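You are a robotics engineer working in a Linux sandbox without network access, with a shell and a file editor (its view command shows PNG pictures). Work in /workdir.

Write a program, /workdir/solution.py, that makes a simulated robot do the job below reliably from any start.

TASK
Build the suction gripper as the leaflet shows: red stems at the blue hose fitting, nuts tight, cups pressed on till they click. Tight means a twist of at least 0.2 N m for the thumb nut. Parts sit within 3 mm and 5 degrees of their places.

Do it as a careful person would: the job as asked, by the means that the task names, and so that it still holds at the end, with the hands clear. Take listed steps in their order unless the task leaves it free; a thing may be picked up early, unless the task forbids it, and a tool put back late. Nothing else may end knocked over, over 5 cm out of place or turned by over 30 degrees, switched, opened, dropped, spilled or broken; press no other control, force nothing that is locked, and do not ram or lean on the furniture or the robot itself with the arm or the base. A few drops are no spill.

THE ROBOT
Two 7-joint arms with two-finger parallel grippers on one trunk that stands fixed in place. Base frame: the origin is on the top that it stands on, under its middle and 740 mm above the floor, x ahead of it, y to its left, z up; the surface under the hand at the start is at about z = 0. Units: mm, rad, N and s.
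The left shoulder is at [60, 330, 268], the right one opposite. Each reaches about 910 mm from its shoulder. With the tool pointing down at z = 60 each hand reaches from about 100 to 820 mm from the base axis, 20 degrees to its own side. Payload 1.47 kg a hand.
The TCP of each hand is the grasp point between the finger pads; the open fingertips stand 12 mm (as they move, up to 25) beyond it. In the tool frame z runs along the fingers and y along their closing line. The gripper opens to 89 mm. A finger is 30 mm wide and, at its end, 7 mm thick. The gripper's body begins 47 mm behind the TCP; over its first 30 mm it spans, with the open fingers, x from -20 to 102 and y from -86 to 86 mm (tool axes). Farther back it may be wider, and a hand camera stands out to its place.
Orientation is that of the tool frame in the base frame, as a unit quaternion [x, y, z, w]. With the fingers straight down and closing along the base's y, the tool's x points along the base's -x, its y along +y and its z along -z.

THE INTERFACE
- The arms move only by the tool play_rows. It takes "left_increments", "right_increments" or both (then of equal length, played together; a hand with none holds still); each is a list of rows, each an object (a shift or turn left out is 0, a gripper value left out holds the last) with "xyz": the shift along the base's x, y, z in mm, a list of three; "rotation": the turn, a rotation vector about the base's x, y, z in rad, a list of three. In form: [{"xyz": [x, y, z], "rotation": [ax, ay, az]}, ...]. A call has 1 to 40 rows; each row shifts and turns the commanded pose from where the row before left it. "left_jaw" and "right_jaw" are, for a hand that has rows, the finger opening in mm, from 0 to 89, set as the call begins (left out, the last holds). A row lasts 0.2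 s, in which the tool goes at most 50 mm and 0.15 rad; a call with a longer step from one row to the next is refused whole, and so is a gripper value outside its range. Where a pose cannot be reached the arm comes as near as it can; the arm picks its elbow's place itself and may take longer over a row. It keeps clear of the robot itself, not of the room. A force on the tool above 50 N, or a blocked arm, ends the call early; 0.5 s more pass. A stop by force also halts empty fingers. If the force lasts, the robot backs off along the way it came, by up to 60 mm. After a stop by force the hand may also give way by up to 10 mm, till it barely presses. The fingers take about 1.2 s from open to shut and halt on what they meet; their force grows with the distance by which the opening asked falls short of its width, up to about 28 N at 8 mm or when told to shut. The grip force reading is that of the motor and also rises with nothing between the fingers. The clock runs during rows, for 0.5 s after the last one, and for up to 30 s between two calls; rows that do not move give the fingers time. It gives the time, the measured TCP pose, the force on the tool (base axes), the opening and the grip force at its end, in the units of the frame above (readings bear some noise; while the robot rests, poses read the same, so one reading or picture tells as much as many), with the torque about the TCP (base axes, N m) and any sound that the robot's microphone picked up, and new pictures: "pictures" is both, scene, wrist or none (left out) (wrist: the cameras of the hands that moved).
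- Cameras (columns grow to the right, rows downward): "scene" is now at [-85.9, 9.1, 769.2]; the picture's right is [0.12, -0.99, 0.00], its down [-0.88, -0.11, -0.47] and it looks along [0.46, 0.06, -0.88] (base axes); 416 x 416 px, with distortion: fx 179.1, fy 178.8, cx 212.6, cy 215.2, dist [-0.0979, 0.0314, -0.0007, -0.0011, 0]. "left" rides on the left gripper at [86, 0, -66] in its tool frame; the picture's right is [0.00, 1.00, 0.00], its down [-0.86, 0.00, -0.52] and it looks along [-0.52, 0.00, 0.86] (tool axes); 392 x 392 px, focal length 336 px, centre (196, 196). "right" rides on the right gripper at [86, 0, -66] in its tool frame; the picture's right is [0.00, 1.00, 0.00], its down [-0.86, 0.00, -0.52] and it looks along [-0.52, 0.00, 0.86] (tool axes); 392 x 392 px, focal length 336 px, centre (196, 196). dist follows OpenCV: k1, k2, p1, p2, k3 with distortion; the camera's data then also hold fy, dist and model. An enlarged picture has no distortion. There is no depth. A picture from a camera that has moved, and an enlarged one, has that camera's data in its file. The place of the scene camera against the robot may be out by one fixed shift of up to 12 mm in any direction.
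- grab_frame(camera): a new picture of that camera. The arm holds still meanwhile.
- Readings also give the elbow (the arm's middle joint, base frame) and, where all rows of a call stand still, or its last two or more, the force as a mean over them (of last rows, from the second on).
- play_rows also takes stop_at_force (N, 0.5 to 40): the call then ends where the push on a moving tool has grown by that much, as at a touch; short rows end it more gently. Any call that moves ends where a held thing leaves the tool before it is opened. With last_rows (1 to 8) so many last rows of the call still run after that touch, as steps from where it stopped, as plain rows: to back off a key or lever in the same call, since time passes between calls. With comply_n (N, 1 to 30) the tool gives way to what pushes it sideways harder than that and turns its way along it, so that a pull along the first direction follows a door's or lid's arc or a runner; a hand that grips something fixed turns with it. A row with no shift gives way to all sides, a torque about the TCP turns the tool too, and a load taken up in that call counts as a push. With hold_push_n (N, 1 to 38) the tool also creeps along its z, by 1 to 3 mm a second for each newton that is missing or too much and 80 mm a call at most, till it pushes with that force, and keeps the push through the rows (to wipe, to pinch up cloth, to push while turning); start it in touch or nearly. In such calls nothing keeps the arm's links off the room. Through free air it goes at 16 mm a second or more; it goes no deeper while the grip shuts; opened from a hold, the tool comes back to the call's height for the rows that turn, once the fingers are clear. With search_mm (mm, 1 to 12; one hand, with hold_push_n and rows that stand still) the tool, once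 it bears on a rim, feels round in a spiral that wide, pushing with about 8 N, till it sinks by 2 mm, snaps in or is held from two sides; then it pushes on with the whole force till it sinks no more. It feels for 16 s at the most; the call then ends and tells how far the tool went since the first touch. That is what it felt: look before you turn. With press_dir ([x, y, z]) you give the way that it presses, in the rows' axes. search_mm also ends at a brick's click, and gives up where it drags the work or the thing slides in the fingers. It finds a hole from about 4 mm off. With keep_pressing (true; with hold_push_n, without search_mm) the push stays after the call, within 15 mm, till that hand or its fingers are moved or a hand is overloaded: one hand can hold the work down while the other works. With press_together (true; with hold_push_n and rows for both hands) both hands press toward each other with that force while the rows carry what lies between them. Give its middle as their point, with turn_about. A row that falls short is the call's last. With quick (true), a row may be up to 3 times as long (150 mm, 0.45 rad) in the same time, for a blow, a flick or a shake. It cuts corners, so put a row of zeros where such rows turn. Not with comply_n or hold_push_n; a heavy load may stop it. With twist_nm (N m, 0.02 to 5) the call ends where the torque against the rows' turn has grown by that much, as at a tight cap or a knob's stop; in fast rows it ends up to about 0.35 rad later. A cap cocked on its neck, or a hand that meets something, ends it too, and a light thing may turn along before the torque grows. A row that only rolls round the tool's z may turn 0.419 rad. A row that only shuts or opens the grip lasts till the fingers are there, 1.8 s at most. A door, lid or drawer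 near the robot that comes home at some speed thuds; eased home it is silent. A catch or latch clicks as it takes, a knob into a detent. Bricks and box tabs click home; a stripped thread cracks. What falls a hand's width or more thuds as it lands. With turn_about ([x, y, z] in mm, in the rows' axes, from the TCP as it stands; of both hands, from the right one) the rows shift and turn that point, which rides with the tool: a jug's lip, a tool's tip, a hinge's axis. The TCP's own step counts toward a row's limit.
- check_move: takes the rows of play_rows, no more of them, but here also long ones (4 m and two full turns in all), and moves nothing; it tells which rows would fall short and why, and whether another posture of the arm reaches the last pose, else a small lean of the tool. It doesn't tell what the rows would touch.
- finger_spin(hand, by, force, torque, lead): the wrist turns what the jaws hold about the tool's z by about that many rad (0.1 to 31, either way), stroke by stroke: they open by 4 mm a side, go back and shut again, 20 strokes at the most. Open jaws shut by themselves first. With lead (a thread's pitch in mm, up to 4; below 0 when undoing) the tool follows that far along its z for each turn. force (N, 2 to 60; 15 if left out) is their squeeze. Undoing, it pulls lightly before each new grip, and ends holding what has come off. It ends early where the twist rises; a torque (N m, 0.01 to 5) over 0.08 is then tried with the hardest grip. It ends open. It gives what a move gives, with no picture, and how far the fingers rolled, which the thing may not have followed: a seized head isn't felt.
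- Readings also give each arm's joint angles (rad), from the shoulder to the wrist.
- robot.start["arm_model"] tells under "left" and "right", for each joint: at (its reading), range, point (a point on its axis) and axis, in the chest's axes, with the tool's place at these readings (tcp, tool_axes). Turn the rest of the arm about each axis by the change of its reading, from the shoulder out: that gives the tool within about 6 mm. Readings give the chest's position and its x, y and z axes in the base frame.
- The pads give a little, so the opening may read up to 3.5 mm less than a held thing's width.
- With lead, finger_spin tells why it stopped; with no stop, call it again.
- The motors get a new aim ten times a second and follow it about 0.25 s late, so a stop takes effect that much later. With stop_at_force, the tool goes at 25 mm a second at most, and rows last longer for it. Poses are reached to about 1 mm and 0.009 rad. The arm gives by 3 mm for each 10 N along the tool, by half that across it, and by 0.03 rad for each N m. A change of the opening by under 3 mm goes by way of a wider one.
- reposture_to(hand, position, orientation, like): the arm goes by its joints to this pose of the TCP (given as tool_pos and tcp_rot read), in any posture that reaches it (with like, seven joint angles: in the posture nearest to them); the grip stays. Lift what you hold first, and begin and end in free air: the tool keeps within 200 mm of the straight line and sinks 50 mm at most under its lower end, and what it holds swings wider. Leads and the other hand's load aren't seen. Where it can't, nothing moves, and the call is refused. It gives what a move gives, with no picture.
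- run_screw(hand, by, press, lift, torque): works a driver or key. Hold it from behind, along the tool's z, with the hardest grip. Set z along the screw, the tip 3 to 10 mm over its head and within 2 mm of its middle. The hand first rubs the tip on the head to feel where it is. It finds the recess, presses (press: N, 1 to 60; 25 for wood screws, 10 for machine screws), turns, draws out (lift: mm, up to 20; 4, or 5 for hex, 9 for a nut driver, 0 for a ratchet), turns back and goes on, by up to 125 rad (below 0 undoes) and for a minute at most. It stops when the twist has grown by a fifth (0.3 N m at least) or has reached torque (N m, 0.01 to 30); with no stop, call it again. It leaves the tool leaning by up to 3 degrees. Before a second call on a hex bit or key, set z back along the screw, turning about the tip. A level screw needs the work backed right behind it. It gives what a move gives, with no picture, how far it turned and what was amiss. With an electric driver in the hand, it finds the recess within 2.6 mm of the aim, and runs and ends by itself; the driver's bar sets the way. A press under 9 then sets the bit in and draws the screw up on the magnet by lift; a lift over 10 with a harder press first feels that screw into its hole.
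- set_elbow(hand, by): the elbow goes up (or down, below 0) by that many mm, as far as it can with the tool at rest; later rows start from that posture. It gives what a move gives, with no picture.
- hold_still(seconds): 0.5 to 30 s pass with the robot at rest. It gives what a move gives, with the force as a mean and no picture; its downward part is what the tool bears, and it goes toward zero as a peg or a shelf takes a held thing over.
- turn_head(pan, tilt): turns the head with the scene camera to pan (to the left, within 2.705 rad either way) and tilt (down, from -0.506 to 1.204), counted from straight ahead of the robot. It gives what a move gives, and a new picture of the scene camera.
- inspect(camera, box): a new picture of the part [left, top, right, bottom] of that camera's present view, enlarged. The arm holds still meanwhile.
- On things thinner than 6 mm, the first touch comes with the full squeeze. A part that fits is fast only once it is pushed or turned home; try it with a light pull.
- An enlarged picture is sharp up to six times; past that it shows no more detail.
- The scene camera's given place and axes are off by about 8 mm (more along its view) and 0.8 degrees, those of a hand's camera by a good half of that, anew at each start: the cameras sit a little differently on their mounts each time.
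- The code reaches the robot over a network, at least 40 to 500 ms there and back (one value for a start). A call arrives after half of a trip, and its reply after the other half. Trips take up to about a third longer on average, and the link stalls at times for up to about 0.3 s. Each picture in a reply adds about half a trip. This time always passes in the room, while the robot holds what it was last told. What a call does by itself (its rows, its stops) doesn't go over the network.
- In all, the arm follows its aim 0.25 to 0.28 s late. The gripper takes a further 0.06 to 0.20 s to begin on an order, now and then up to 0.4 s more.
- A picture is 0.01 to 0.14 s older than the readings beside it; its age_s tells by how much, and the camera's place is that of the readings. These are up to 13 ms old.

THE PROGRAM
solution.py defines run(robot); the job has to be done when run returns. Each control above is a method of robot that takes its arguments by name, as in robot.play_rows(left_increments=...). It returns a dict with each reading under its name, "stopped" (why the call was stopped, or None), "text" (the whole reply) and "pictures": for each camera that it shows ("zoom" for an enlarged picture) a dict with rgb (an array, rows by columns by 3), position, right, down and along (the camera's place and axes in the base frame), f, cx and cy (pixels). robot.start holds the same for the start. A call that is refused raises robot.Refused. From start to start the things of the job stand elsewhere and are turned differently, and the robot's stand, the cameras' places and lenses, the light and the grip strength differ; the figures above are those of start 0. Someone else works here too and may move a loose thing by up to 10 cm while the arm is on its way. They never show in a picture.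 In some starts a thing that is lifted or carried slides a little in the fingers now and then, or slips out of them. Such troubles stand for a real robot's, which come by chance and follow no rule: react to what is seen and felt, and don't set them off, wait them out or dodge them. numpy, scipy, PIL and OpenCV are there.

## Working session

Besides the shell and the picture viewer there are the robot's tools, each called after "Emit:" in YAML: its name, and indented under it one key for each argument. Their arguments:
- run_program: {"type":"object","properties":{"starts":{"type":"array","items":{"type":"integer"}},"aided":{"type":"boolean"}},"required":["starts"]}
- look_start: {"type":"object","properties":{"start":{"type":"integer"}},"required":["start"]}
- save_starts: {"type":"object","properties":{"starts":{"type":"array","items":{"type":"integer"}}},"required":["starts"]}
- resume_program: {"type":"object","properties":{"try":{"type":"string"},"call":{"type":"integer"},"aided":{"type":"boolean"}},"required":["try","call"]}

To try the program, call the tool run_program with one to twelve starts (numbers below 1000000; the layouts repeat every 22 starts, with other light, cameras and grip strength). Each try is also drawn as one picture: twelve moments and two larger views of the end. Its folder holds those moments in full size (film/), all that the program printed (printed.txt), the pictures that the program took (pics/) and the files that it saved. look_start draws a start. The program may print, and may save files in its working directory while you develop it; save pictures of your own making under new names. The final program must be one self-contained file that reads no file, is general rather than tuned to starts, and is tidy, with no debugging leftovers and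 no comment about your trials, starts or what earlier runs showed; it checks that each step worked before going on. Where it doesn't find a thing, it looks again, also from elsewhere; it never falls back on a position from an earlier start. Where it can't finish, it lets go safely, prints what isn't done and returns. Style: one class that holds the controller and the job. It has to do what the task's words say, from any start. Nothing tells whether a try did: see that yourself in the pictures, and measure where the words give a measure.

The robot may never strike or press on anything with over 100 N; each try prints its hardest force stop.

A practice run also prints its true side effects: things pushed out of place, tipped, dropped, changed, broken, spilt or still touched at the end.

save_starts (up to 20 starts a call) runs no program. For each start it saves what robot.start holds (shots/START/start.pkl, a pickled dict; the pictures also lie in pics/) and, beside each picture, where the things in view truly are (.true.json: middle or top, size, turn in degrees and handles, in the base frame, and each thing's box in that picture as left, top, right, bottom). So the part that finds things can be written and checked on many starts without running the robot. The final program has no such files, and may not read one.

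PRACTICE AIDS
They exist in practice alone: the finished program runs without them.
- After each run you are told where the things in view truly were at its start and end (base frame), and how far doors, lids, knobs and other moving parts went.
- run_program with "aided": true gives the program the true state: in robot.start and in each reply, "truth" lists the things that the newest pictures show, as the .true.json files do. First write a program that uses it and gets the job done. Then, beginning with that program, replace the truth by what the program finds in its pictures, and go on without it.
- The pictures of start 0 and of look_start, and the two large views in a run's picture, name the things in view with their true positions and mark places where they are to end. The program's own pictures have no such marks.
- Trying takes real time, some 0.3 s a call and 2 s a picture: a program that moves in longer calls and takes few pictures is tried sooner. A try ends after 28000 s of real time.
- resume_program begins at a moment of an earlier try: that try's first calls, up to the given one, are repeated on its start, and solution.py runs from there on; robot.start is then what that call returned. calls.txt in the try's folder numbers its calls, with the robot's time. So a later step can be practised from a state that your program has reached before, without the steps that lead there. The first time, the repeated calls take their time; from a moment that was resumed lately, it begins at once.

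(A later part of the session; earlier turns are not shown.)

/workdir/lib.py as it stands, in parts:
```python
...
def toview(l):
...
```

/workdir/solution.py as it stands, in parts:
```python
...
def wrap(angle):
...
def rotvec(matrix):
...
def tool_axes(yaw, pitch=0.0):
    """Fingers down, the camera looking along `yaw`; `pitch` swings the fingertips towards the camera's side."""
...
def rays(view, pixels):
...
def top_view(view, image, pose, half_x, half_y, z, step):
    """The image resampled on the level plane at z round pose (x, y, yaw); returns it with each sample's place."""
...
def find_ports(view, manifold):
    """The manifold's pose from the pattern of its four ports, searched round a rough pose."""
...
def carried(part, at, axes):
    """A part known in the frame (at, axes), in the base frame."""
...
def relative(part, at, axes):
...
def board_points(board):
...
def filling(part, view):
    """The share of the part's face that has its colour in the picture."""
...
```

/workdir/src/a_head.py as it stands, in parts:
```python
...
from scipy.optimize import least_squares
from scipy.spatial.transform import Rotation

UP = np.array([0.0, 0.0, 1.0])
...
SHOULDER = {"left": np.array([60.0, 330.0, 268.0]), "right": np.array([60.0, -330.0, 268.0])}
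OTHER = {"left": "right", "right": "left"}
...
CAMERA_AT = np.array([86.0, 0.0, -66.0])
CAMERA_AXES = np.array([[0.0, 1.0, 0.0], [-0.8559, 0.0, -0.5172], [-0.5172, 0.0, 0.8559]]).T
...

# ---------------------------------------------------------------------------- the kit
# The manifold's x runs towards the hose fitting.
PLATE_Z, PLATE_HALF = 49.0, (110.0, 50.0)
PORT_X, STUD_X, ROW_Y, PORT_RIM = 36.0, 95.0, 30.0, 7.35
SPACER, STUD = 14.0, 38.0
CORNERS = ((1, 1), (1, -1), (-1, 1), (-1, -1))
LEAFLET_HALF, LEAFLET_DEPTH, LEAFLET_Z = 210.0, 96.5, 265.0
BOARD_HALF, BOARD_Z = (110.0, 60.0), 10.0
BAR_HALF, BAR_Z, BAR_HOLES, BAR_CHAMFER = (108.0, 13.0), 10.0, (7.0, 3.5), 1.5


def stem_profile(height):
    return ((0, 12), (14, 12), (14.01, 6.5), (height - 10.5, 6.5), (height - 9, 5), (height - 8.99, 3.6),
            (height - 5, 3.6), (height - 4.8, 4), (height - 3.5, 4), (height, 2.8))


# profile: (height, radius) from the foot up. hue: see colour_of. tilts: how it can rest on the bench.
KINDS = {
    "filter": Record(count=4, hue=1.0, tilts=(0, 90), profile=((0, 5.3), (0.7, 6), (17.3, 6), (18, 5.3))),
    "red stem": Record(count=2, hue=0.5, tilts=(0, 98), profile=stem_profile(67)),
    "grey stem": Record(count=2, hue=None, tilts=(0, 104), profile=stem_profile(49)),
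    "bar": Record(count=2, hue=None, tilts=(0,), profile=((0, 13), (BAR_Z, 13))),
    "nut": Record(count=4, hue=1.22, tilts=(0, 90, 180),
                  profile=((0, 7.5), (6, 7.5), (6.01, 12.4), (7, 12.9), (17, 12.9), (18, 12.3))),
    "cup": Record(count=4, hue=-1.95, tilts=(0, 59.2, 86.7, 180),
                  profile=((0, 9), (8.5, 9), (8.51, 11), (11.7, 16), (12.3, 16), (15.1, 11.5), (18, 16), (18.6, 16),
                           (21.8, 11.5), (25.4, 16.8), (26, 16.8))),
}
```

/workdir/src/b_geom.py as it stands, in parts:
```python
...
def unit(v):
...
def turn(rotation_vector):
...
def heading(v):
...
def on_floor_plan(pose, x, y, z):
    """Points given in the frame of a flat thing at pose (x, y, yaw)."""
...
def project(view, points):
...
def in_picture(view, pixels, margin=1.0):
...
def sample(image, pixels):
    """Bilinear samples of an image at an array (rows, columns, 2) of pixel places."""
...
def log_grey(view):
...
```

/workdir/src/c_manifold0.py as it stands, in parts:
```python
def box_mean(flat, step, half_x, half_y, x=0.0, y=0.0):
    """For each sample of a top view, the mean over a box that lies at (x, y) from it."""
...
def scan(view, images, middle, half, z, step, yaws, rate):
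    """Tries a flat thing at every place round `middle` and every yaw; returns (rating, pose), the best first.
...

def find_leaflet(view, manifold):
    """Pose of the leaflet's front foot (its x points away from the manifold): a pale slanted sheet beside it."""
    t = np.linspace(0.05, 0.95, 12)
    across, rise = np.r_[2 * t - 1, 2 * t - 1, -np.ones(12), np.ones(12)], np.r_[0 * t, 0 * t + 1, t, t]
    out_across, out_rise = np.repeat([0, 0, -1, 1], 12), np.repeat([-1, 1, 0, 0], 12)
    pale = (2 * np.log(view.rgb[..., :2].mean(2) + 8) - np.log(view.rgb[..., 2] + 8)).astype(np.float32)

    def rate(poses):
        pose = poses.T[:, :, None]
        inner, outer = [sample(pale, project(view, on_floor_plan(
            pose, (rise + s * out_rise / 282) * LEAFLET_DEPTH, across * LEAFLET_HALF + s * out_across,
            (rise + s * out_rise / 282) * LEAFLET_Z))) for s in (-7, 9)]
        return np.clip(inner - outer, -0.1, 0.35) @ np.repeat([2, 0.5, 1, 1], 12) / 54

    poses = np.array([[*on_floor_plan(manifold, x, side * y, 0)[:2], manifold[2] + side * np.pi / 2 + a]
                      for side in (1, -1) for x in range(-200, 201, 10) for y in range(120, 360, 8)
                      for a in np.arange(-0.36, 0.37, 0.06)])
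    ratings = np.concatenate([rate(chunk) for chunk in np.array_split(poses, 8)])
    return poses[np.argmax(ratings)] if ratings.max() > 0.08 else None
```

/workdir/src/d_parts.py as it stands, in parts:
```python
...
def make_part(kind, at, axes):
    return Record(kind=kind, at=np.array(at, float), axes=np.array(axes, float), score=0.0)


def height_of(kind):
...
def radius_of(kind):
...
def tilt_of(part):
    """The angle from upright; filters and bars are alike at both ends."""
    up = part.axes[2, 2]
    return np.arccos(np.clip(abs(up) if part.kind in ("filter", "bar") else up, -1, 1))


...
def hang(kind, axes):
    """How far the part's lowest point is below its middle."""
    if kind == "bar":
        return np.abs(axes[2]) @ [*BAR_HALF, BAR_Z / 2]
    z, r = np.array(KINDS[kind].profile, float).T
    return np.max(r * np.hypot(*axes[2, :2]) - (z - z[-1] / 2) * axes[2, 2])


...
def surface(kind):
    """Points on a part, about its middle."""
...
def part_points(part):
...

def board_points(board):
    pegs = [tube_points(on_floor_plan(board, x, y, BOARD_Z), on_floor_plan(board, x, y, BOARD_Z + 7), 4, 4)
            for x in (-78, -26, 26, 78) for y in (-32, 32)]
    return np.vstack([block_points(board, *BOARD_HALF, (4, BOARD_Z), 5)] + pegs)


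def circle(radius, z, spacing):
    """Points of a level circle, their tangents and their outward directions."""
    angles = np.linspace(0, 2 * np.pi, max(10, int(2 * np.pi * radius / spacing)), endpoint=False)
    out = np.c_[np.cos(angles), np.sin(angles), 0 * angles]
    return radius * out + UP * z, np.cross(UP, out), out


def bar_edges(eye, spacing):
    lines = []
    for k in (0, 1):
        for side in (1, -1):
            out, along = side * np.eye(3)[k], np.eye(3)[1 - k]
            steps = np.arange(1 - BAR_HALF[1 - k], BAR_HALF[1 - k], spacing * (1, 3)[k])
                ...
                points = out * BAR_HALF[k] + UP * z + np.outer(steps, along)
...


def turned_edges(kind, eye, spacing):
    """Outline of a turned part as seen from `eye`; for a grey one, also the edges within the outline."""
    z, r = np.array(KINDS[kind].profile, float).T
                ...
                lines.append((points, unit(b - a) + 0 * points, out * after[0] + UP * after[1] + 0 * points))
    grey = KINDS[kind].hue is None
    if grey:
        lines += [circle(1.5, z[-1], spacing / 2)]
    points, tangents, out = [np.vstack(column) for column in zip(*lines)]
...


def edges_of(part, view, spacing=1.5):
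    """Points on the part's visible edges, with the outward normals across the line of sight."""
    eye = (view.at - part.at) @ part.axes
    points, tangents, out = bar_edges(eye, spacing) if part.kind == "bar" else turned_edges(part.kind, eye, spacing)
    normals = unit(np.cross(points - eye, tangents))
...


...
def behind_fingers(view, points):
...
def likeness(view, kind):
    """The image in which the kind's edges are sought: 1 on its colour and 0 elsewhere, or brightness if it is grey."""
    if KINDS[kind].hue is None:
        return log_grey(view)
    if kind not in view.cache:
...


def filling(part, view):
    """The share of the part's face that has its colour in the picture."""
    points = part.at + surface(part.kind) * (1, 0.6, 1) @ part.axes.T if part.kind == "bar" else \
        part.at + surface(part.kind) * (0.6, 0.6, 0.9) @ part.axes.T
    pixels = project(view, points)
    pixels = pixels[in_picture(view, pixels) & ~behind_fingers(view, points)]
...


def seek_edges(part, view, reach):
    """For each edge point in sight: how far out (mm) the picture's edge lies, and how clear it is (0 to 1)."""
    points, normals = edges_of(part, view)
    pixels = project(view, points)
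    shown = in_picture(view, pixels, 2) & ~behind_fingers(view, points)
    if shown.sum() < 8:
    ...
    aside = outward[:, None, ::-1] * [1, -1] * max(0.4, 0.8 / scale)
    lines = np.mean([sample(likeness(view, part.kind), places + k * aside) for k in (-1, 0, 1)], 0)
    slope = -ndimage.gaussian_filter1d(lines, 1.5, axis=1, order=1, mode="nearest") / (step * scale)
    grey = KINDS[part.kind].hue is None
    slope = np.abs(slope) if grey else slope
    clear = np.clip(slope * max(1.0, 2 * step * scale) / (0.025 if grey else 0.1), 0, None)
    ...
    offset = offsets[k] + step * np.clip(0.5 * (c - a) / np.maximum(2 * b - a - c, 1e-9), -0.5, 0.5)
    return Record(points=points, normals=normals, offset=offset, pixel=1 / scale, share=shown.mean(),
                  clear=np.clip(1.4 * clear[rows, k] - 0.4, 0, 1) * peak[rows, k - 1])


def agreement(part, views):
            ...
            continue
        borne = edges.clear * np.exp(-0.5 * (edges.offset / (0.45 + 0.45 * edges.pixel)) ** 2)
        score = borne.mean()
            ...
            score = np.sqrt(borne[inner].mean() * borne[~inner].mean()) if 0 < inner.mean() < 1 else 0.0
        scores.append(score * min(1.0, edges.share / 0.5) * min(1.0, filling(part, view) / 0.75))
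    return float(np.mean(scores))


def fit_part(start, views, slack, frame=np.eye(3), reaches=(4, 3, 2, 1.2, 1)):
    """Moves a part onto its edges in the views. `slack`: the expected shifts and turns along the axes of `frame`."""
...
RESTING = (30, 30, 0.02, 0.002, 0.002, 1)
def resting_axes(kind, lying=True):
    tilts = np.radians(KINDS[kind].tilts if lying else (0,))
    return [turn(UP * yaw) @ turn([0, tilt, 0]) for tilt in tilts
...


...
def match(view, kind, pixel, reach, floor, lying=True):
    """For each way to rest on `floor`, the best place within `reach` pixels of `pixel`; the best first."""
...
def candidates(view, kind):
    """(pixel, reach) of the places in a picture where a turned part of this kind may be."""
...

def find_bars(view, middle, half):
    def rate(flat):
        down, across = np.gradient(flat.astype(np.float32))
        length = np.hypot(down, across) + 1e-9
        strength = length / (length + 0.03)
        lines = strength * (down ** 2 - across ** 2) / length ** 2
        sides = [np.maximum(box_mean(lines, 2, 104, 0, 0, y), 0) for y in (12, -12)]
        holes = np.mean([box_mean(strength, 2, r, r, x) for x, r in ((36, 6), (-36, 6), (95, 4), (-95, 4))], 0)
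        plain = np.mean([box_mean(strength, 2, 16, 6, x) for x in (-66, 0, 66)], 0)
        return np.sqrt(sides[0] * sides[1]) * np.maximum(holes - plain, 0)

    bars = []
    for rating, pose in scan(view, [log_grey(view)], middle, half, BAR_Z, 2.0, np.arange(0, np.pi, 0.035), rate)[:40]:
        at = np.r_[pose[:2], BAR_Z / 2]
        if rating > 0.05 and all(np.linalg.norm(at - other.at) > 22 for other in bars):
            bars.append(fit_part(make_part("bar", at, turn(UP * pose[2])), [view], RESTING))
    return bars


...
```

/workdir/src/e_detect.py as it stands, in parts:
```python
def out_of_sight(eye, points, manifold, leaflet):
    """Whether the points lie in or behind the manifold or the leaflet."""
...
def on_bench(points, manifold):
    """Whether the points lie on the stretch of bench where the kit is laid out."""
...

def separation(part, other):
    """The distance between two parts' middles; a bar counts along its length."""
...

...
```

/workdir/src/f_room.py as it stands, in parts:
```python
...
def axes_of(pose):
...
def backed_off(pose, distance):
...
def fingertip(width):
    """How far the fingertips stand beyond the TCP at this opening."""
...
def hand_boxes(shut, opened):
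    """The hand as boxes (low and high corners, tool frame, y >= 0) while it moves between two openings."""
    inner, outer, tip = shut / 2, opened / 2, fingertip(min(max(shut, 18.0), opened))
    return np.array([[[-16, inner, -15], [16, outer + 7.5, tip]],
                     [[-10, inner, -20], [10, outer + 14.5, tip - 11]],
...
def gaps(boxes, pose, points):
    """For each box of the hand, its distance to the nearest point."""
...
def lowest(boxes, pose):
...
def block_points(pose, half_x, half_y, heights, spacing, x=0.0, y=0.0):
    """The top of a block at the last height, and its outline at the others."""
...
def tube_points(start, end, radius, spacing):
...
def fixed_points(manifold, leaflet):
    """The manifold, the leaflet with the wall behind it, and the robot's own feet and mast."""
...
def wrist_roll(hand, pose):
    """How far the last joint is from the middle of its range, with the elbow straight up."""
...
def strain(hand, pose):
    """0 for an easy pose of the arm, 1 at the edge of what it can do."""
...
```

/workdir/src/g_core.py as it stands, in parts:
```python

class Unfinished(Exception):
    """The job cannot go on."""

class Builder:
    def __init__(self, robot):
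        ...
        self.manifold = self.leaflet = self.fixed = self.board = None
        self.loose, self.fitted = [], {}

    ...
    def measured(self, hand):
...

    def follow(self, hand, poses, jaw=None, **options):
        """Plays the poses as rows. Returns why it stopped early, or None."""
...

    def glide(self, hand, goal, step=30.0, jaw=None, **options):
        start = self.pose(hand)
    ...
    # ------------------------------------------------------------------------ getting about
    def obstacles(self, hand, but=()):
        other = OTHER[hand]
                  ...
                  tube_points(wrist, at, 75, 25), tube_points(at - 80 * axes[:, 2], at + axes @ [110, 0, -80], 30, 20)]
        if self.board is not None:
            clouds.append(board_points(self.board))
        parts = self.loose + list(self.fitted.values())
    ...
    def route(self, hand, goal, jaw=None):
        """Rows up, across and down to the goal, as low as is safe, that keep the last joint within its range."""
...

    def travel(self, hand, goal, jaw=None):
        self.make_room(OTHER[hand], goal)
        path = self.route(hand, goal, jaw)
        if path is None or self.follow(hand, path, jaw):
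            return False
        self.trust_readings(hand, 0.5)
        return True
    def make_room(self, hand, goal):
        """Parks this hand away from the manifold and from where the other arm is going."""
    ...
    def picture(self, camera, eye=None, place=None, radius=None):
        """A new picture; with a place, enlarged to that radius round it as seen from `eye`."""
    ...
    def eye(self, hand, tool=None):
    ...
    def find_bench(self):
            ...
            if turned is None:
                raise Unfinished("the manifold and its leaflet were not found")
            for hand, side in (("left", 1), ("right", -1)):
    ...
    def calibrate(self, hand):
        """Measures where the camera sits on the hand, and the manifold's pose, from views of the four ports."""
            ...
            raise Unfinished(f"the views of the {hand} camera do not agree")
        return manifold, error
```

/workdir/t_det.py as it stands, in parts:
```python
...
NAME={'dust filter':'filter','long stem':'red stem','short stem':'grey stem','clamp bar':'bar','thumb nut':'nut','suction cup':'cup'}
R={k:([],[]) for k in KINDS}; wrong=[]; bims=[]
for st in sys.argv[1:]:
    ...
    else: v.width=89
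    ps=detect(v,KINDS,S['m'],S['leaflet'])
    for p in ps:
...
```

Emit:
run_program:
  starts: [0]

```text
start 0: the program ran to its end; ended at 83 s after 43 calls; force stops 0; side effects: none; picture: runs/008_start0/film.png
truly, at the start (base frame, mm): long stem middle [293.0, -268.0, 34.0], turned -106.0 degrees; long stem middle [338.0, -53.0, 34.0], turned 18.0 degrees; short stem middle [453.0, -208.0, 25.0], turned -21.0 degrees; short stem middle [476.0, -324.0, 25.0], turned 97.0 degrees; clamp bar middle [435.0, 354.0, 5.0], turned -100.0 degrees; clamp bar middle [407.0, -180.0, 5.0], turned -90.0 degrees; thumb nut middle [270.0, -47.0, 9.0], turned -45.0 degrees; thumb nut middle [291.0, -165.0, 9.0], turned -174.0 degrees; thumb nut middle [203.0, -161.0, 9.0], turned -67.0 degrees; suction cup middle [456.0, 315.0, 13.0], turned -63.0 degrees; thumb nut middle [215.0, -360.0, 9.0], turned -101.0 degrees; suction cup middle [398.0, 303.0, 13.0], turned -29.0 degrees; leaflet middle [602.0, 30.0, 133.0], turned -84.0 degrees; steel parts dish middle [637.0, 540.0, 21.0], turned -90.0 degrees; parts board middle [292.0, 375.0, 9.0], turned -90.0 degrees
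truly, at the end (base frame, mm): long stem middle [293.0, -268.0, 34.0], turned -106.0 degrees; long stem middle [338.0, -53.0, 34.0], turned 18.0 degrees; short stem middle [453.0, -208.0, 25.0], turned -21.0 degrees; short stem middle [476.0, -324.0, 25.0], turned 97.0 degrees; clamp bar middle [435.0, 354.0, 5.0], turned -100.0 degrees; clamp bar middle [407.0, -180.0, 5.0], turned -90.0 degrees; thumb nut middle [270.0, -47.0, 9.0], turned -45.0 degrees; thumb nut middle [291.0, -165.0, 9.0], turned -174.0 degrees; thumb nut middle [203.0, -161.0, 9.0], turned -67.0 degrees; suction cup middle [456.0, 315.0, 13.0], turned -63.0 degrees; thumb nut middle [215.0, -360.0, 9.0], turned -101.0 degrees; suction cup middle [398.0, 303.0, 13.0], turned -29.0 degrees; leaflet middle [602.0, 30.0, 133.0], turned -84.0 degrees; parts board middle [292.0, 375.0, 9.0], turned -90.0 degrees; steel parts dish middle [637.0, 540.0, 21.0], turned -90.0 degrees
table 0 [ 399.9 -519.2   25.3] -0.001 20.2 [-0.7, 0.0, -0.2] stopped in row 9 (right hand): the force
table -0.25 [ 399.5 -520.4   28.1] -0.245 20.2 [0.6, -0.1, -0.4] stopped in row 9 (right hand): the force
table -0.5 [ 400.6 -520.    29.2] -0.502 20.2 [0.5, 0.5, 0.4] stopped in row 11 (right hand): the forc
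table 0.25 [ 399.3 -519.7   28.3] 0.247 20.2 [0.2, -0.4, -0.1] stopped in row 9 (right hand): the force
table 0.5 [ 400.1 -520.3   29.6] 0.501 20.2 [-0.4, -0.1, 0.4] stopped in row 10 (right hand): the forc
table 0.8 [ 400.6 -519.6   28.5] 0.798 20.2 [-0.7, -0.2, -0.1] stopped in row 10 (right hand): the forc
table 1.0 [ 400.  -519.9   26.4] 1.002 20.2 [-0.3, 0.2, 0.8] stopped in row 12 (right hand): the forc
plate 0 [302.2  89.2  73.1] -0.003 9.8 [0.4, -0.2, 0.5] stopped in row 15 (right hand): the forc
stud 0 [272.1  -5.  108.7] 0.001 0.2 [0.1, -0.6, -0.3] stopped in row 20 (right hand): the forc
```

```bash
cd /workdir && python - <<'E'
s=open('src/a_head.py').read()
a=s.index('# ---------------------------------------------------------------------------- the kit')
s=s[:a]+'''# ---------------------------------------------------------------------------- the kit
# The manifold's x runs towards the hose fitting. Heights on the manifold count from the top of its plate.
PLATE_Z, PLATE_HALF = 48.0, (110.0, 50.0)
PORT_X, STUD_X, ROW_Y, PORT_RIM, PORT_DEPTH = 36.0, 95.0, 30.0, 7.35, 6.0
SPACER, STUD, BARB = 14.0, 36.0, 9.0
CORNERS = ((1, 1), (1, -1), (-1, 1), (-1, -1))
LEAFLET_HALF, LEAFLET_DEPTH, LEAFLET_Z = 210.0, 96.5, 265.0
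SLAB_Z, CHAMFER = 10.0, 1.5


def turned_kind(count, hue, tilts, grip, profile):
    """hue: see colour_of, None for grey. tilts: how it can rest on the bench, in degrees from upright.

    grip: the heights between which the pads hold it. profile: (height, radius) from the foot up.
    """
    radius = max(r for z, r in profile if z >= grip[0])
    return Record(count=count, hue=hue, tilts=np.radians(tilts), grip=grip, width=2 * radius, profile=profile, half=None)


def slab_kind(count, half, holes):
    """A flat grey piece with holes (x, radius) along its middle."""
    return Record(count=count, hue=None, tilts=np.zeros(1), grip=(1.5, SLAB_Z), width=2 * half[1],
                  profile=((0, half[1]), (SLAB_Z, half[1])), half=half, holes=holes)


def stem_profile(height):
    return ((0, 12), (14, 12), (14.01, 6.5), (height - 10.5, 6.5), (height - 9, 5), (height - 8.99, 3.6),
            (height - 5, 3.6), (height - 4.8, 4), (height - 3.5, 4), (height, 2.8))


KINDS = {
    "filter": turned_kind(4, 1.0, (0, 90), (8.5, 18), ((0, 5.3), (0.7, 6), (17.3, 6), (18, 5.3))),
    "red stem": turned_kind(2, 0.5, (0, 98), (18, 44), stem_profile(67)),
    "grey stem": turned_kind(2, None, (0, 104), (18, 38), stem_profile(49)),
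    "bar": slab_kind(2, (108.0, 13.0), ((PORT_X, 7.0), (-PORT_X, 7.0), (STUD_X, 3.5), (-STUD_X, 3.5))),
    "nut": turned_kind(4, 1.22, (0, 90, 180), (6, 18),
                       ((0, 7.5), (6, 7.5), (6.01, 12.4), (7, 12.9), (17, 12.9), (18, 12.3))),
    "cup": turned_kind(4, -1.97, (0, 59.2, 86.7, 180), (11, 26),
                       ((0, 9), (8.5, 9), (8.51, 11), (11.7, 16), (12.3, 16), (15.1, 11.5), (18, 16), (18.6, 16),
                        (21.8, 11.5), (25.4, 16.8), (26, 16.8))),
    "board": slab_kind(0, (110.0, 60.0), ()),
}
KIT = [kind for kind in KINDS if KINDS[kind].count]
'''
open('src/a_head.py','w').write(s)

s=open('src/d_parts.py').read()
def rep(a,b,n=1):
    global s
    assert s.count(a)>=1,a
    s=s.replace(a,b)
def between(a,b,new):
    global s
    i=s.index(a); j=s.index(b,i) if b else len(s)
    s=s[:i]+new+s[j:]
rep('''score=0.0)''','''score=0.0, error=1.0)''')
rep('''abs(up) if part.kind in ("filter", "bar") else up''','''abs(up) if part.kind in ("filter", "bar") else up''')
rep('''    if kind == "bar":
        return np.abs(axes[2]) @ [*BAR_HALF, BAR_Z / 2]''','''    if KINDS[kind].half:
        return np.abs(axes[2]) @ [*KINDS[kind].half, SLAB_Z / 2]''')
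rep('''    if kind == "bar":
        return block_points((0, 0, 0), *BAR_HALF, (-BAR_Z / 2, 0, BAR_Z / 2), 4)''','''    if KINDS[kind].half:
        slab = block_points((0, 0, 0), *KINDS[kind].half, (-SLAB_Z / 2, 0, SLAB_Z / 2), 5)
        pegs = [tube_points((x, y, SLAB_Z / 2), (x, y, SLAB_Z / 2 + 7), 4, 4)
                for x in (-84, -28, 28, 84) for y in (-32, 32) if kind == "board"]
        return np.vstack([slab] + pegs)''')
between('def board_points','def circle','')
between('def bar_edges','def turned_edges','''def slab_edges(kind, eye, spacing):
    half, lines = KINDS[kind].half, []
    for k in (0, 1):
        for side in (1, -1):
            out, along = side * np.eye(3)[k], np.eye(3)[1 - k]
            steps = np.arange(1 - half[1 - k], half[1 - k], spacing * (1, 3)[k])
            for z in (SLAB_Z / 2, -SLAB_Z / 2)[:1 + int(eye @ out > half[k] + 0.15 * eye[2])]:
                points = out * half[k] + UP * z + np.outer(steps, along)
                lines.append((points, along + 0 * points, out + 0 * points))
    for x, r in KINDS[kind].holes:
        for depth in (0.0, CHAMFER):
            points, tangents, out = circle(r + CHAMFER - depth, SLAB_Z / 2 - depth, spacing * 1.5)
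            lines.append((points + [x, 0, 0], tangents, out))
    return [np.vstack(column) for column in zip(*lines)]


''')
rep('''def turned_edges(kind, eye, spacing):
    """Outline of a turned part as seen from `eye`; for a grey one, also the edges within the outline."""''','''def turned_edges(kind, eye, spacing, grey):
    """Outline of a turned part as seen from `eye`; with `grey`, also the edges within the outline."""''')
rep('''    grey = KINDS[kind].hue is None
    if grey:
        lines += [circle(1.5''','''    if KINDS[kind].hue is None:
        lines += [circle(1.5''')
rep('def edges_of(part, view, spacing=1.5):','def edges_of(part, view, spacing=1.5, grey=False):')
rep('''    points, tangents, out = bar_edges(eye, spacing) if part.kind == "bar" else turned_edges(part.kind, eye, spacing)''','''    if KINDS[part.kind].half:
        points, tangents, out = slab_edges(part.kind, eye, spacing)
    else:
        points, tangents, out = turned_edges(part.kind, eye, spacing, grey or KINDS[part.kind].hue is None)''')
between('    points = part.at + surface(part.kind) * (1, 0.6, 1)','    pixels = project(view, points)','''    points = part.at + surface(part.kind) * (0.6, 0.6, 0.9) @ part.axes.T
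''')
rep('def seek_edges(part, view, reach):','def seek_edges(part, view, reach, grey=False):')
rep('''    points, normals = edges_of(part, view)
    pixels = project(view, points)
    shown''','''    grey = grey or KINDS[part.kind].hue is None
    points, normals = edges_of(part, view, grey=grey)
    pixels = project(view, points)
    shown''')
rep('''    lines = np.mean([sample(likeness(view, part.kind), places''','''    image = log_grey(view) if grey else likeness(view, part.kind)
    lines = np.mean([sample(image, places''')
rep('''    grey = KINDS[part.kind].hue is None
    slope = np.abs''','''    slope = np.abs''')
rep('''    return Record(points=points, normals=normals, offset=offset, pixel=1 / scale, share=shown.mean(),
                  clear=np.clip(1.4 * clear[rows, k] - 0.4, 0, 1) * peak[rows, k - 1])''','''    clear = np.clip(1.4 * clear[rows, k] - 0.4, 0, 1) * peak[rows, k - 1]
    return Record(points=points, normals=normals, offset=offset, pixel=1 / scale, share=shown.mean(), clear=clear,
                  borne=clear * np.exp(-0.5 * (offset / (0.45 + 0.45 / scale)) ** 2))''')
between('        borne = edges.clear','        scores.append(score *','''        score = edges.borne.mean()
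        if part.kind == "bar":
            inner = np.abs((edges.points - part.at) @ part.axes[:, 1]) < radius_of("bar") - 0.5
            score = np.sqrt(edges.borne[inner].mean() * edges.borne[~inner].mean()) if 0 < inner.mean() < 1 else 0.0
''')
rep('tilts = np.radians(KINDS[kind].tilts if lying else (0,))','tilts = KINDS[kind].tilts[:None if lying else 1]')
between('def find_bars',None,'''def find_bars(view, middle, half):
    def rate(flat):
        down, across = np.gradient(flat.astype(np.float32))
        length = np.hypot(down, across) + 1e-9
        strength = length / (length + 0.03)
        lines = strength * (down ** 2 - across ** 2) / length ** 2
        sides = [np.maximum(box_mean(lines, 2, 104, 0, 0, y), 0) for y in (12, -12)]
        holes = np.mean([box_mean(strength, 2, r, r, x) for x, r in KINDS["bar"].holes], 0)
        plain = np.mean([box_mean(strength, 2, 16, 6, x) for x in (-66, 0, 66)], 0)
        return np.sqrt(sides[0] * sides[1]) * np.maximum(holes - plain, 0)

    bars = []
    for rating, pose in scan(view, [log_grey(view)], middle, half, SLAB_Z, 2.0, np.arange(0, np.pi, 0.035), rate)[:40]:
        at = np.r_[pose[:2], SLAB_Z / 2]
        if rating > 0.05 and all(np.linalg.norm(at - other.at) > 22 for other in bars):
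            bars.append(fit_part(make_part("bar", at, turn(UP * pose[2])), [view], RESTING))
    return bars
''')
open('src/d_parts.py','w').write(s)

s=open('src/e_detect.py').read()
between('def separation',None,'''def crosses(eye, point, part):
    """Whether the line of sight to a point runs through a part."""
    return np.linalg.norm(np.cross(part_points(part) - eye, unit(point - eye)), axis=1).min() < 3.0


def separation(part, other):
    """The distance from a part's middle to another's; a bar counts along its whole length."""
    local = (part.at - other.at) @ other.axes
    return np.linalg.norm(local - [np.clip(local[0], -95, 95) * (other.kind == "bar"), 0, 0])


def merit(part):
    """The score, less a little for the rarer ways to lie."""
    return part.score - (tilt_of(part) > 0.5) * (0.02 if part.kind == "cup" else 0.15)


def find_board(view, manifold, leaflet):
    """The pale parts board, if the picture shows it."""
    x, y = KINDS["board"].half
    rims = [((x / 2 - 4, 4), (i * x / 2, j * y), (0, 8 * j)) for i, j in CORNERS] + [((4, y - 8), (i * x, 0), (8 * i, 0)) for i in (1, -1)]

    def rate(flat):
        steps = [box_mean(flat, 4, *size, *np.subtract(place, out)) - box_mean(flat, 4, *size, *np.add(place, out))
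                 for size, place, out in rims]
        spread = box_mean(flat * flat, 4, x - 8, y - 8) - box_mean(flat, 4, x - 8, y - 8) ** 2
        return np.sqrt(np.clip(steps, 0, 0.25)).mean(0) - 0.3 * np.sqrt(np.maximum(spread, 0))

    middle = on_plane(view, view.centre, SLAB_Z)
    boards = []
    for _, pose in scan(view, [log_grey(view)], middle, 280, SLAB_Z, 4.0, np.arange(0, np.pi, 0.05), rate)[:30]:
        board = make_part("board", np.r_[pose[:2], SLAB_Z / 2], turn(UP * pose[2]))
        if out_of_sight(view.at, part_points(board), manifold, leaflet).mean() < 0.15:
            boards.append(fit_part(board, [view], RESTING, reaches=(7, 5, 3, 2)))
    return max((board for board in boards if board.score > 0.35), key=merit, default=None)


def detect(view, kinds, manifold, leaflet, taken=()):
    """The loose parts of these kinds that a picture shows, the surest first. `taken`: the parts that aren't loose."""
    found = []
    for kind in kinds:
        if kind == "bar":
            corners = on_plane(view, np.array([[0.2, 0.25], [0.8, 0.25], [0.2, 0.8], [0.8, 0.8]]) * len(view.rgb), SLAB_Z)
            middle = corners.mean(0)
            bars = find_bars(view, middle, min(1.3 * np.linalg.norm(corners - middle, axis=1).max(), 260))
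            found += [bar for bar in bars if out_of_sight(view.at, part_points(bar), manifold, leaflet).mean() < 0.3]
            continue
        for pixel, reach in candidates(view, kind):
            over = (on_plane(view, pixel, PLATE_Z + 6) - np.r_[manifold[:2], 0]) @ turn(UP * manifold[2])
            floor = PLATE_Z * np.all(np.abs(over[:2]) < PLATE_HALF)
            place = on_plane(view, pixel, floor + min(height_of(kind) / 2, 12))[None]
            if np.linalg.norm(place - view.at) > 1100 or not on_bench(place, manifold)[0]:
                continue
            if out_of_sight(view.at, place, manifold, leaflet)[0] or behind_fingers(view, place)[0]:
                continue
            guesses = match(view, kind, pixel, reach, floor, KINDS[kind].hue is not None)
            found += [fit_part(guess, [view], RESTING) for guess in guesses[:4] if guess.score > max(0.2, 0.8 * guesses[0].score)]
    kept = []
    for part in sorted(found, key=lambda part: -merit(part)):
        alike = [other for other in [*taken, *kept] if other.kind == part.kind]
        before = [other for other in [*taken, *kept] if other.kind != "bar" or any(other is t for t in taken)]
        if part.score < 0.3 or any(separation(part, other) < 1.6 * radius_of(part.kind) for other in alike):
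            continue
        if part.kind == "bar" or merit(part) > 0.75 or not any(crosses(view.at, part.at, other) for other in before):
            kept.append(part)
    return kept


def locate(part, views):
    """A part's pose from views on different sides, whatever it rests on and however it lies."""
    if KINDS[part.kind].half:
        return fit_part(part, views, (8, 8, 2, 0.01, 0.02, 0.1), part.axes, reaches=(6, 4, 3, 2, 1.2, 1))
    floor, guesses = part.at[2] - hang(part.kind, part.axes), [part]
    for view in views[-2:]:
        reach = 12 * view.f / np.linalg.norm(part.at - view.at)
        for z in (0.0, SLAB_Z) if floor < 25 else (floor,):
            guesses += match(view, part.kind, project(view, part.at), reach, z)[:4]
    fits = sorted((fit_part(guess, views, (5, 5, 3, 0.15, 0.15, 0.3)) for guess in guesses), key=lambda p: -p.score)

    def support(fit):
        inner = [edges.borne for edges in (seek_edges(fit, view, 1.5, grey=True) for view in views) if edges is not None]
        sunk = max(0.0, hang(fit.kind, fit.axes) - fit.at[2] - 1)
        return merit(fit) + 0.6 * np.mean([borne.mean() for borne in inner] or [0]) - 0.1 * sunk

    best = max((fit for fit in fits if fit.score >= fits[0].score - 0.15), key=support)
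    if np.sin(tilt_of(best)) < 0.12:
        upright = np.diag([1, *np.sign(best.axes[2, [2, 2]])])
        level_fit = fit_part(make_part(best.kind, best.at, upright), views, (5, 5, 3, 0.002, 0.002, 1), reaches=(2, 1.2, 1))
        best = level_fit if level_fit.score > best.score - 0.06 else best
    return best
''')
open('src/e_detect.py','w').write(s)
s=open('src/f_room.py').read()
rep('[[-16, inner, -15], [16, outer + 7.5, tip]]','[[-15.4, inner, -15], [15.4, outer + 7.5, tip]]')
open('src/f_room.py','w').write(s)
E
sed -i 's/detect(v,KINDS,/detect(v,KIT,/; s/for k in KINDS}/for k in KIT}/' t_det.py && python t_det.py 4 3 9 16
cat > t_loc.py <<'E'
from lib import *
NAME={'dust filter':'filter','long stem':'red stem','short stem':'grey stem','clamp bar':'bar','thumb nut':'nut','suction cup':'cup'}
for st in (4,3,9,16):
  S=pickle.load(open('runs/007_start%s/survey.pkl'%st,'rb'))
  T={}
  for l in S['log']:
    for o in l['truth'] or []:
        if o['name'] in NAME: T[(NAME[o['name']],*np.round(o['centre'][:2],-1))]=o
  V=[toview(l) for l in S['log'] if l['tag']=='wrist']
  for v in V: v.width=89
  for k,o in T.items():
    P=np.array(o['centre']); vs=[v for v in V if in_picture(v,project(v,P),25) and not behind_fingers(v,P[None])[0] and not out_of_sight(v.at,P[None],S['m'],S['leaflet'])[0]][:2]
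    if len(vs)<2: continue
    ps=[p for p in detect(vs[1],[k[0]],S['m'],S['leaflet']) if np.linalg.norm(p.at-P)<25]
    if not ps: print('none',o); continue
    t=time.time(); p=locate(ps[0],vs); print(st,k[0],'err',(p.at-P).round(1),'tilt %.0f/%d sc %.2f  %.1fs'%(np.degrees(tilt_of(p)),o['tilt'],p.score,time.time()-t))
  l=[l for l in S['log'] if l['tag']=='head0'][0]; v=toview(l); del v.tool
  c=on_floor_plan(S['m'],250,0,0); u=project(v,c); v2=toview(l); del v2.tool
  import builtins
  _op=on_plane
  def on_plane(view,pixels,z): return c if pixels is view.centre else _op(view,pixels,z)
  t=time.time(); b=find_board(v,S['m'],S['leaflet']); print('board',b and (b.at,np.degrees(heading(b.axes[:,0])),b.score),time.time()-t); on_plane=_op
E
python t_loc.py
```

```text
filter true 50 [0.41 0.59 0.73 0.81 0.89] false 4 [(0.57, '3', 3), (0.47, '3', 2), (0.42, '3', 3), (0.37, '4', 2)]
red stem true 24 [0.61 0.66 0.73 0.8  0.87] false 1 [(0.36, '16', 1)]
grey stem true 27 [0.59 0.75 0.81 0.83 0.86] false 52 [(0.64, '16', 12), (0.61, '4', 10), (0.59, '3', 1), (0.57, '16', 13), (0.56, '9', 12)]
bar true 21 [0.45 0.52 0.71 0.75 0.82] false 49 [(0.56, '16', 5), (0.49, '16', 4), (0.46, '4', 3), (0.45, '3', 11), (0.45, '3', 2)]
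nut true 44 [0.64 0.75 0.84 0.89 0.97] false 4 [(0.46, '3', 2), (0.34, '9', 2), (0.34, '9', 2), (0.32, '4', 2)]
cup true 62 [0.45 0.62 0.72 0.9  0.96] false 5 [(0.66, '9', 2), (0.51, '9', 2), (0.43, '3', 2), (0.4, '9', 1), (0.36, '3', 2)]
10 [('filter', 0.85, '4', 0), ('filter', 0.93, '4', 1), ('cup', 0.84, '3', 1), ('cup', 0.54, '9', 5), ('cup', 0.61, '9', 12), ('cup', 0.89, '9', 14), ('filter', 0.71, '16', 3)]
4 red stem err [-0.  -0.2  0.4] tilt 0/0 sc 0.81  0.6s
4 filter err [ 0.1 -2.   0.1] tilt 9/0 sc 0.66  0.3s
4 filter err [-2.  -2.8  1. ] tilt 0/0 sc 0.71  0.3s
4 grey stem err [ 0.2 -0.5  0.4] tilt 0/0 sc 0.80  0.6s
4 bar err [ 0.5 -0.1 -0.1] tilt 0/0 sc 0.77  0.0s
4 nut err [ 0.  -0.4  1.5] tilt 0/0 sc 0.89  0.4s
4 nut err [ 0.1 -0.1  1.4] tilt 0/0 sc 0.75  0.4s
4 cup err [-0.2  0.3  2.1] tilt 59/59 sc 0.74  0.8s
board (array([343.2 , 123.46,   5.  ]), np.float64(179.45068385282923), 0.5520278498716924) 0.3826580047607422
3 filter err [-1.8  0.7 -0.2] tilt 7/0 sc 0.76  0.3s
3 cup err [-0.8  1.2  0.2] tilt 0/0 sc 0.90  0.7s
3 cup err [-1.1  0.3  0.4] tilt 0/0 sc 0.96  0.7s
board (array([448.2 , 276.48,   5.  ]), np.float64(93.06372576088388), 0.3635417105683402) 0.2923734188079834
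none {'name': 'dust filter', 'centre': [404.0, -172.0, 9.0], 'size': [12.0, 12.0, 18.0], 'yaw': -82.0, 'tilt': 0, 'foot_top_z': [0.0, 18.0]}
9 grey stem err [0.6 0.1 1.7] tilt 0/0 sc 0.87  0.6s
9 bar err [-0.  -0.2 -0.2] tilt 0/0 sc 0.73  0.0s
9 cup err [-0.3 -0.6  1.1] tilt 180/180 sc 0.95  0.7s
9 nut err [0.2 0.  2.2] tilt 0/0 sc 0.92  0.4s
9 cup err [-0.   0.3  1. ] tilt 58/60 sc 0.93  0.7s
9 nut err [1.  0.8 2.2] tilt 0/0 sc 0.89  0.4s
board (array([184.86,  18.13,   5.  ]), np.float64(104.76936290642249), 0.7221623735014837) 0.3496742248535156
16 red stem err [-0.9  0.1 -0.5] tilt 0/0 sc 0.74  0.5s
16 red stem err [ 0.2 -0.3  0.4] tilt 0/0 sc 0.75  0.5s
16 grey stem err [0.4 0.3 0.1] tilt 0/0 sc 0.81  0.5s
16 cup err [-1.3  1.   0.7] tilt 0/0 sc 0.90  0.7s
16 nut err [-1.4 -0.3  5. ] tilt 180/0 sc 0.75  0.4s
16 filter err [-3.   1.5 -0.2] tilt 10/0 sc 0.69  0.2s
board (array([116.76, 363.2 ,   5.  ]), np.float64(23.46064701903927), 0.40227752469628225) 0.38153934478759766
```

```bash
cd /workdir && python - <<'E'
def edit(path):
    global s,P
    P=path; s=open(path).read()
def done(): open(P,'w').write(s)
def rep(a,b):
    global s
    assert s.count(a)>=1,a
    s=s.replace(a,b)
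def between(a,b,new):
    global s
    i=s.index(a); j=s.index(b,i) if b else len(s)
    s=s[:i]+new+s[j:]
edit('src/e_detect.py')
rep('def detect(view, kinds, manifold, leaflet, taken=()):','def detect(view, kinds, manifold, leaflet, taken=(), thorough=False):')
rep('floor, KINDS[kind].hue is not None)','floor, thorough or KINDS[kind].hue is not None)')
rep('board.score > 0.35','board.score > 0.55')
done()
edit('src/c_manifold0.py')
between('def find_leaflet',None,'''def find_leaflet(view, manifold, rough=None):
    """Pose of the leaflet's front foot (its x points away from the manifold): a pale slanted sheet beside it."""
    t = np.linspace(0.05, 0.95, 12)
    across, rise = np.r_[2 * t - 1, 2 * t - 1, -np.ones(12), np.ones(12)], np.r_[0 * t, 0 * t + 1, t, t]
    out_across, out_rise = np.repeat([0, 0, -1, 1], 12), np.repeat([-1, 1, 0, 0], 12)
    pale = (2 * np.log(view.rgb[..., :2].mean(2) + 8) - np.log(view.rgb[..., 2] + 8)).astype(np.float32)

    def rate(poses):
        pose = poses.T[:, :, None]
        inner, outer = [sample(pale, project(view, on_floor_plan(
            pose, (rise + s * out_rise / 282) * LEAFLET_DEPTH, across * LEAFLET_HALF + s * out_across,
            (rise + s * out_rise / 282) * LEAFLET_Z))) for s in ((-7, 9) if rough is None else (-2.5, 2.5))]
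        return np.clip(inner - outer, -0.1, 0.35) @ np.repeat([2, 0.5, 1, 1], 12) / 54

    if rough is None:
        poses = np.array([[*on_floor_plan(manifold, x, side * y, 0)[:2], manifold[2] + side * np.pi / 2 + a]
                          for side in (1, -1) for x in range(-200, 201, 10) for y in range(120, 360, 8)
                          for a in np.arange(-0.36, 0.37, 0.06)])
    else:
        poses = rough + np.mgrid[-36:37:2, -36:37:2, -0.1:0.1:0.01].reshape(3, -1).T
    ratings = np.concatenate([rate(chunk) for chunk in np.array_split(poses, 8)])
    return poses[np.argmax(ratings)] if ratings.max() > 0.08 else rough
''')
done()
edit('src/g_core.py')
between('class Unfinished','class Builder','')
rep('raise Unfinished','raise RuntimeError')
between('    def follow(','    def glide(','''    def play(self, hand, steps, jaw=None, **options):
        """Plays (shift, turn) steps as the rows of one call. Returns why it stopped early, or None."""
        at, axes = self.aim[hand]
        rows, owed_shift, owed_spin = [], np.zeros(3), np.zeros(3)
        for shift, spin in steps:
            owed_shift, owed_spin = owed_shift + shift, owed_spin + spin
            shift, spin = np.round(owed_shift, 1), np.round(owed_spin, 3)
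            at, axes, owed_shift, owed_spin = at + shift, turn(spin) @ axes, owed_shift - shift, owed_spin - spin
            rows.append({"xyz": shift.tolist(), "rotation": spin.tolist()})
        if jaw is not None:
            options[hand + "_jaw"] = float(np.clip(jaw, 0, 89))
        stopped = self.call("play_rows", **{hand + "_increments": rows}, **options)["stopped"]
        now, now_axes = self.measured(hand)
        pushing = "hold_push_n" in options
        if not (stopped or pushing) and (np.linalg.norm(now - at) > 12 or np.linalg.norm(rotvec(now_axes @ axes.T)) > 0.08):
            stopped = "fell short"
        self.aim[hand] = (now, now_axes) if stopped or pushing else (at, axes)
        return stopped

    def steps_to(self, hand, poses):
        frames = [self.aim[hand]] + [(pose[:3], axes_of(pose)) for pose in poses]
        return [(b[0] - a[0], rotvec(b[1] @ a[1].T)) for a, b in zip(frames, frames[1:])]

    def follow(self, hand, poses, jaw=None, **options):
        for first in range(0, len(poses), 40):
            stopped = self.play(hand, self.steps_to(hand, poses[first:first + 40]), jaw, **options)
            if stopped:
                return stopped
        return None

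    def shift(self, hand, by, step, jaw=None, spin=np.zeros(3), **options):
        """Moves straight on from the present aim, `step` mm a row."""
        count = int(np.clip(np.ceil(max(np.linalg.norm(by) / step, np.linalg.norm(spin) / 0.1)), 1, 40))
        return self.play(hand, [(np.asarray(by) / count, spin / count)] * count, jaw, **options)

    def close_in(self, hand, goal, point, way, distances, **options):
        """Brings a point of the tool frame to its place at `goal` from the side `way`, righting the error as it comes."""
        axes = axes_of(goal)
        for distance in distances:
            at, now = self.measured(hand)
            spin = 0.7 * rotvec(axes @ now.T)
            by = goal[:3] + distance * way + axes @ point - (at + turn(spin) @ now @ point)
            stopped = self.shift(hand, by, max(np.linalg.norm(by) / 3, 1.5), spin=spin, **options)
            if stopped:
                return stopped
        return None

    def set_jaw(self, hand, jaw):
        self.shift(hand, np.zeros(3), 1, jaw)

''')
rep('board_points(self.board)','part_points(self.board)')
rep('''    def travel(self, hand, goal, jaw=None):
        self.make_room(OTHER[hand], goal)
        path = self.route(hand, goal, jaw)
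        if path is None or self.follow(hand, path, jaw):
            return False
''','''    def can_follow(self, hand, path):
        if all(strain(hand, pose) < 0.5 and abs(pose[4]) < 0.1 for pose in path):
            return True
        path = path[::-1][::1 + len(path) // 30][::-1]
        rows = [{"xyz": shift.tolist(), "rotation": spin.tolist()} for shift, spin in self.steps_to(hand, path)]
        return hand + " hand would fall short" not in self.robot.check_move(**{hand + "_increments": rows})

    def travel(self, hand, goal, jaw=None, onward=()):
        """Goes to the goal if it can, and if it could go on from there to the poses `onward`."""
        self.make_room(OTHER[hand], goal)
        path = self.route(hand, goal, jaw)
        if path is None or not self.can_follow(hand, [*path, *onward]) or self.follow(hand, path, jaw):
            return False
''')
rep('        return manifold, error\n','        self.manifold = manifold\n')
rep('''        self.loose, self.fitted = [], {}''','''        self.loose, self.fitted, self.cluttered = [], {}, []''')
done()
edit('src/f_room.py')
s+='''

# ---------------------------------------------------------------------------- ways to hold a part
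CLEARANCE = np.array([1.5, 1.5, 3, 3, 4, 4, 5, 5, 5, 5, 8])
YAWS = np.arange(24) * np.pi / 12


def room_at(boxes, pose, points, way):
    """What is left over the needed clearance, at a pose and on the way out of it."""
    points = points[np.linalg.norm(points - pose[:3], axis=1) < 400]
    room = lowest(boxes[2:], pose) - 4
    for distance in (0, 12, 28, 50):
        if room < 0:
            break
        room = min(room, (gaps(boxes, np.r_[pose[:3] + distance * way, pose[3:]], points) - CLEARANCE).min())
    return room


def grips_on(part, pitches):
    """(cost, tool pose) of the ways in which the pads can close on the part without touching what it lies on."""
    spec, axis = KINDS[part.kind], part.axes[:, 2]
    (low, high), tip = spec.grip, fingertip(spec.width)
    zone = part.at + np.outer(np.linspace(low, high, 13) - height_of(part.kind) / 2, axis)
    floor = max(0.0, part.at[2] - hang(part.kind, part.axes))
    level_part = np.sin(tilt_of(part)) < 0.12
    if spec.half or not level_part:
        yaws = heading(part.axes[:, 0] if spec.half else axis) + np.array([0, np.pi])
    else:
        yaws = YAWS
    own, shut = part_points(part), hand_boxes(spec.width + 4, spec.width + 4)
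    for yaw in yaws:
        for pitch in pitches:
            axes = tool_axes(yaw, pitch)
            for offset in (0, 5, -5, 9, -9) if level_part else (0, 4, -4, 8, -8, 12, -12, 16, -16):
                pose = np.r_[zone[6] - axes @ [offset, 0, tip - max((high - low) / 2, 6 * (pitch != 0))], yaw, pitch]
                pose = backed_off(pose, max(0.0, floor + 1.5 - lowest(shut[:1], pose)) / np.cos(pitch))
                local = (zone - pose[:3]) @ axes
                covered = np.mean((np.abs(local[:, 0]) < 14) & (local[:, 2] < tip - 2) & (local[:, 2] > -12)) * (high - low)
                if covered > 3.5 and (level_part and pitch == 0 or gaps(shut, pose, own).min() > 0.5):
                    yield 0.06 * abs(offset) + abs(pitch) + 0.2 * max(0.0, min(high - low - 2.5, 11) - covered), pose


def ways_down(held):
    """(cost, pitch, height of the TCP) for setting a held part down, the more upright the better."""
    axis, spec = held.axes[:, 2], KINDS[held.kind]
    boxes = hand_boxes(spec.width, spec.width + 14)
    ways = []
    for pitch in np.arange(-0.6, 1.06, 0.05).round(2):
        pose = np.array([0, 0, 0, 0, pitch])
        part = carried(held, pose[:3], axes_of(pose))
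        height = hang(part.kind, part.axes) - part.at[2]
        drop = max(0.0, 1.2 - height - lowest(boxes[:2], pose), 5 - height - lowest(boxes[2:], pose))
        tilts = spec.tilts
        rest = tilts[np.argmin(np.abs(tilts - tilt_of(part)) - 0.1 * (tilts == 0))]
        amiss = abs(rest - tilt_of(part))
        if drop < 8 and amiss < 0.3:
            ways.append((work_left(rest) + 8 * amiss + 0.35 * drop + 0.5 * abs(pitch) + 6 * max(0, -0.45 - pitch, pitch - 0.9),
                         pitch, height + drop))
    return sorted(ways)


def work_left(tilt):
    return np.interp(tilt, (0, 0.15, 0.5, 1.6, 3.2), (0, 0, 7, 9, 18))


def seats_on(manifold):
    """The parts in their places, in the leaflet's order; `entry` is how far above its place a part first meets another."""
    def seat(kind, x, y, foot, entry):
        part = make_part(kind, on_floor_plan(manifold, x, y, PLATE_Z + foot + height_of(kind) / 2), turn(UP * manifold[2]))
        part.entry = entry
        return part

    stems = {1: "red stem", -1: "grey stem"}
    seats = [seat("filter", i * PORT_X, j * ROW_Y, -PORT_DEPTH, PORT_DEPTH) for i, j in CORNERS]
    seats += [seat(stems[i], i * PORT_X, j * ROW_Y, 0, height_of("filter") - PORT_DEPTH) for i, j in CORNERS]
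    seats += [seat("bar", 0, j * ROW_Y, SPACER, height_of("red stem") - SPACER) for j in (1, -1)]
    seats += [seat("nut", i * STUD_X, j * ROW_Y, SPACER + SLAB_Z, STUD - SPACER - SLAB_Z) for i, j in CORNERS]
    return seats + [seat("cup", i * PORT_X, j * ROW_Y, height_of(stems[i]) - BARB, BARB) for i, j in CORNERS[::-1]]
'''
rep('    axis, spec = held.axes[:, 2], KINDS[held.kind]\n','    spec = KINDS[held.kind]\n')
done()
E
cat > src/h_track.py <<'E'

    def survey(self):
        """Ties the head's camera to the manifold, and looks over the bench with it."""
        middle = np.r_[self.manifold[:2], PLATE_Z]
        for hand in SHOULDER:
            self.make_room(hand, middle)
        view = self.look_from_head(middle, 170)
        seen = find_ports(view, self.manifold)
        if seen is not None:
            self.scene_shift = self.scene_shift + np.r_[self.manifold[:2] - seen[:2], 0]
        view = self.look_from_head(on_floor_plan(self.leaflet, 40, 0, 110), 280)
        self.leaflet = find_leaflet(view, self.manifold, self.leaflet)
        self.fixed = fixed_points(self.manifold, self.leaflet)
        self.board = find_board(self.look_from_head(on_floor_plan(self.manifold, 280, 0, 0), 300), self.manifold, self.leaflet)
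        for view in self.head_views():
            self.note(view)

    def head_views(self):
        for x in (0, 350, -350):
            for y in (-130, 120):
                yield self.look_from_head(on_floor_plan(self.manifold, x, y, 0), 215)

    # ------------------------------------------------------------------------ keeping track of the loose parts
    def taken(self):
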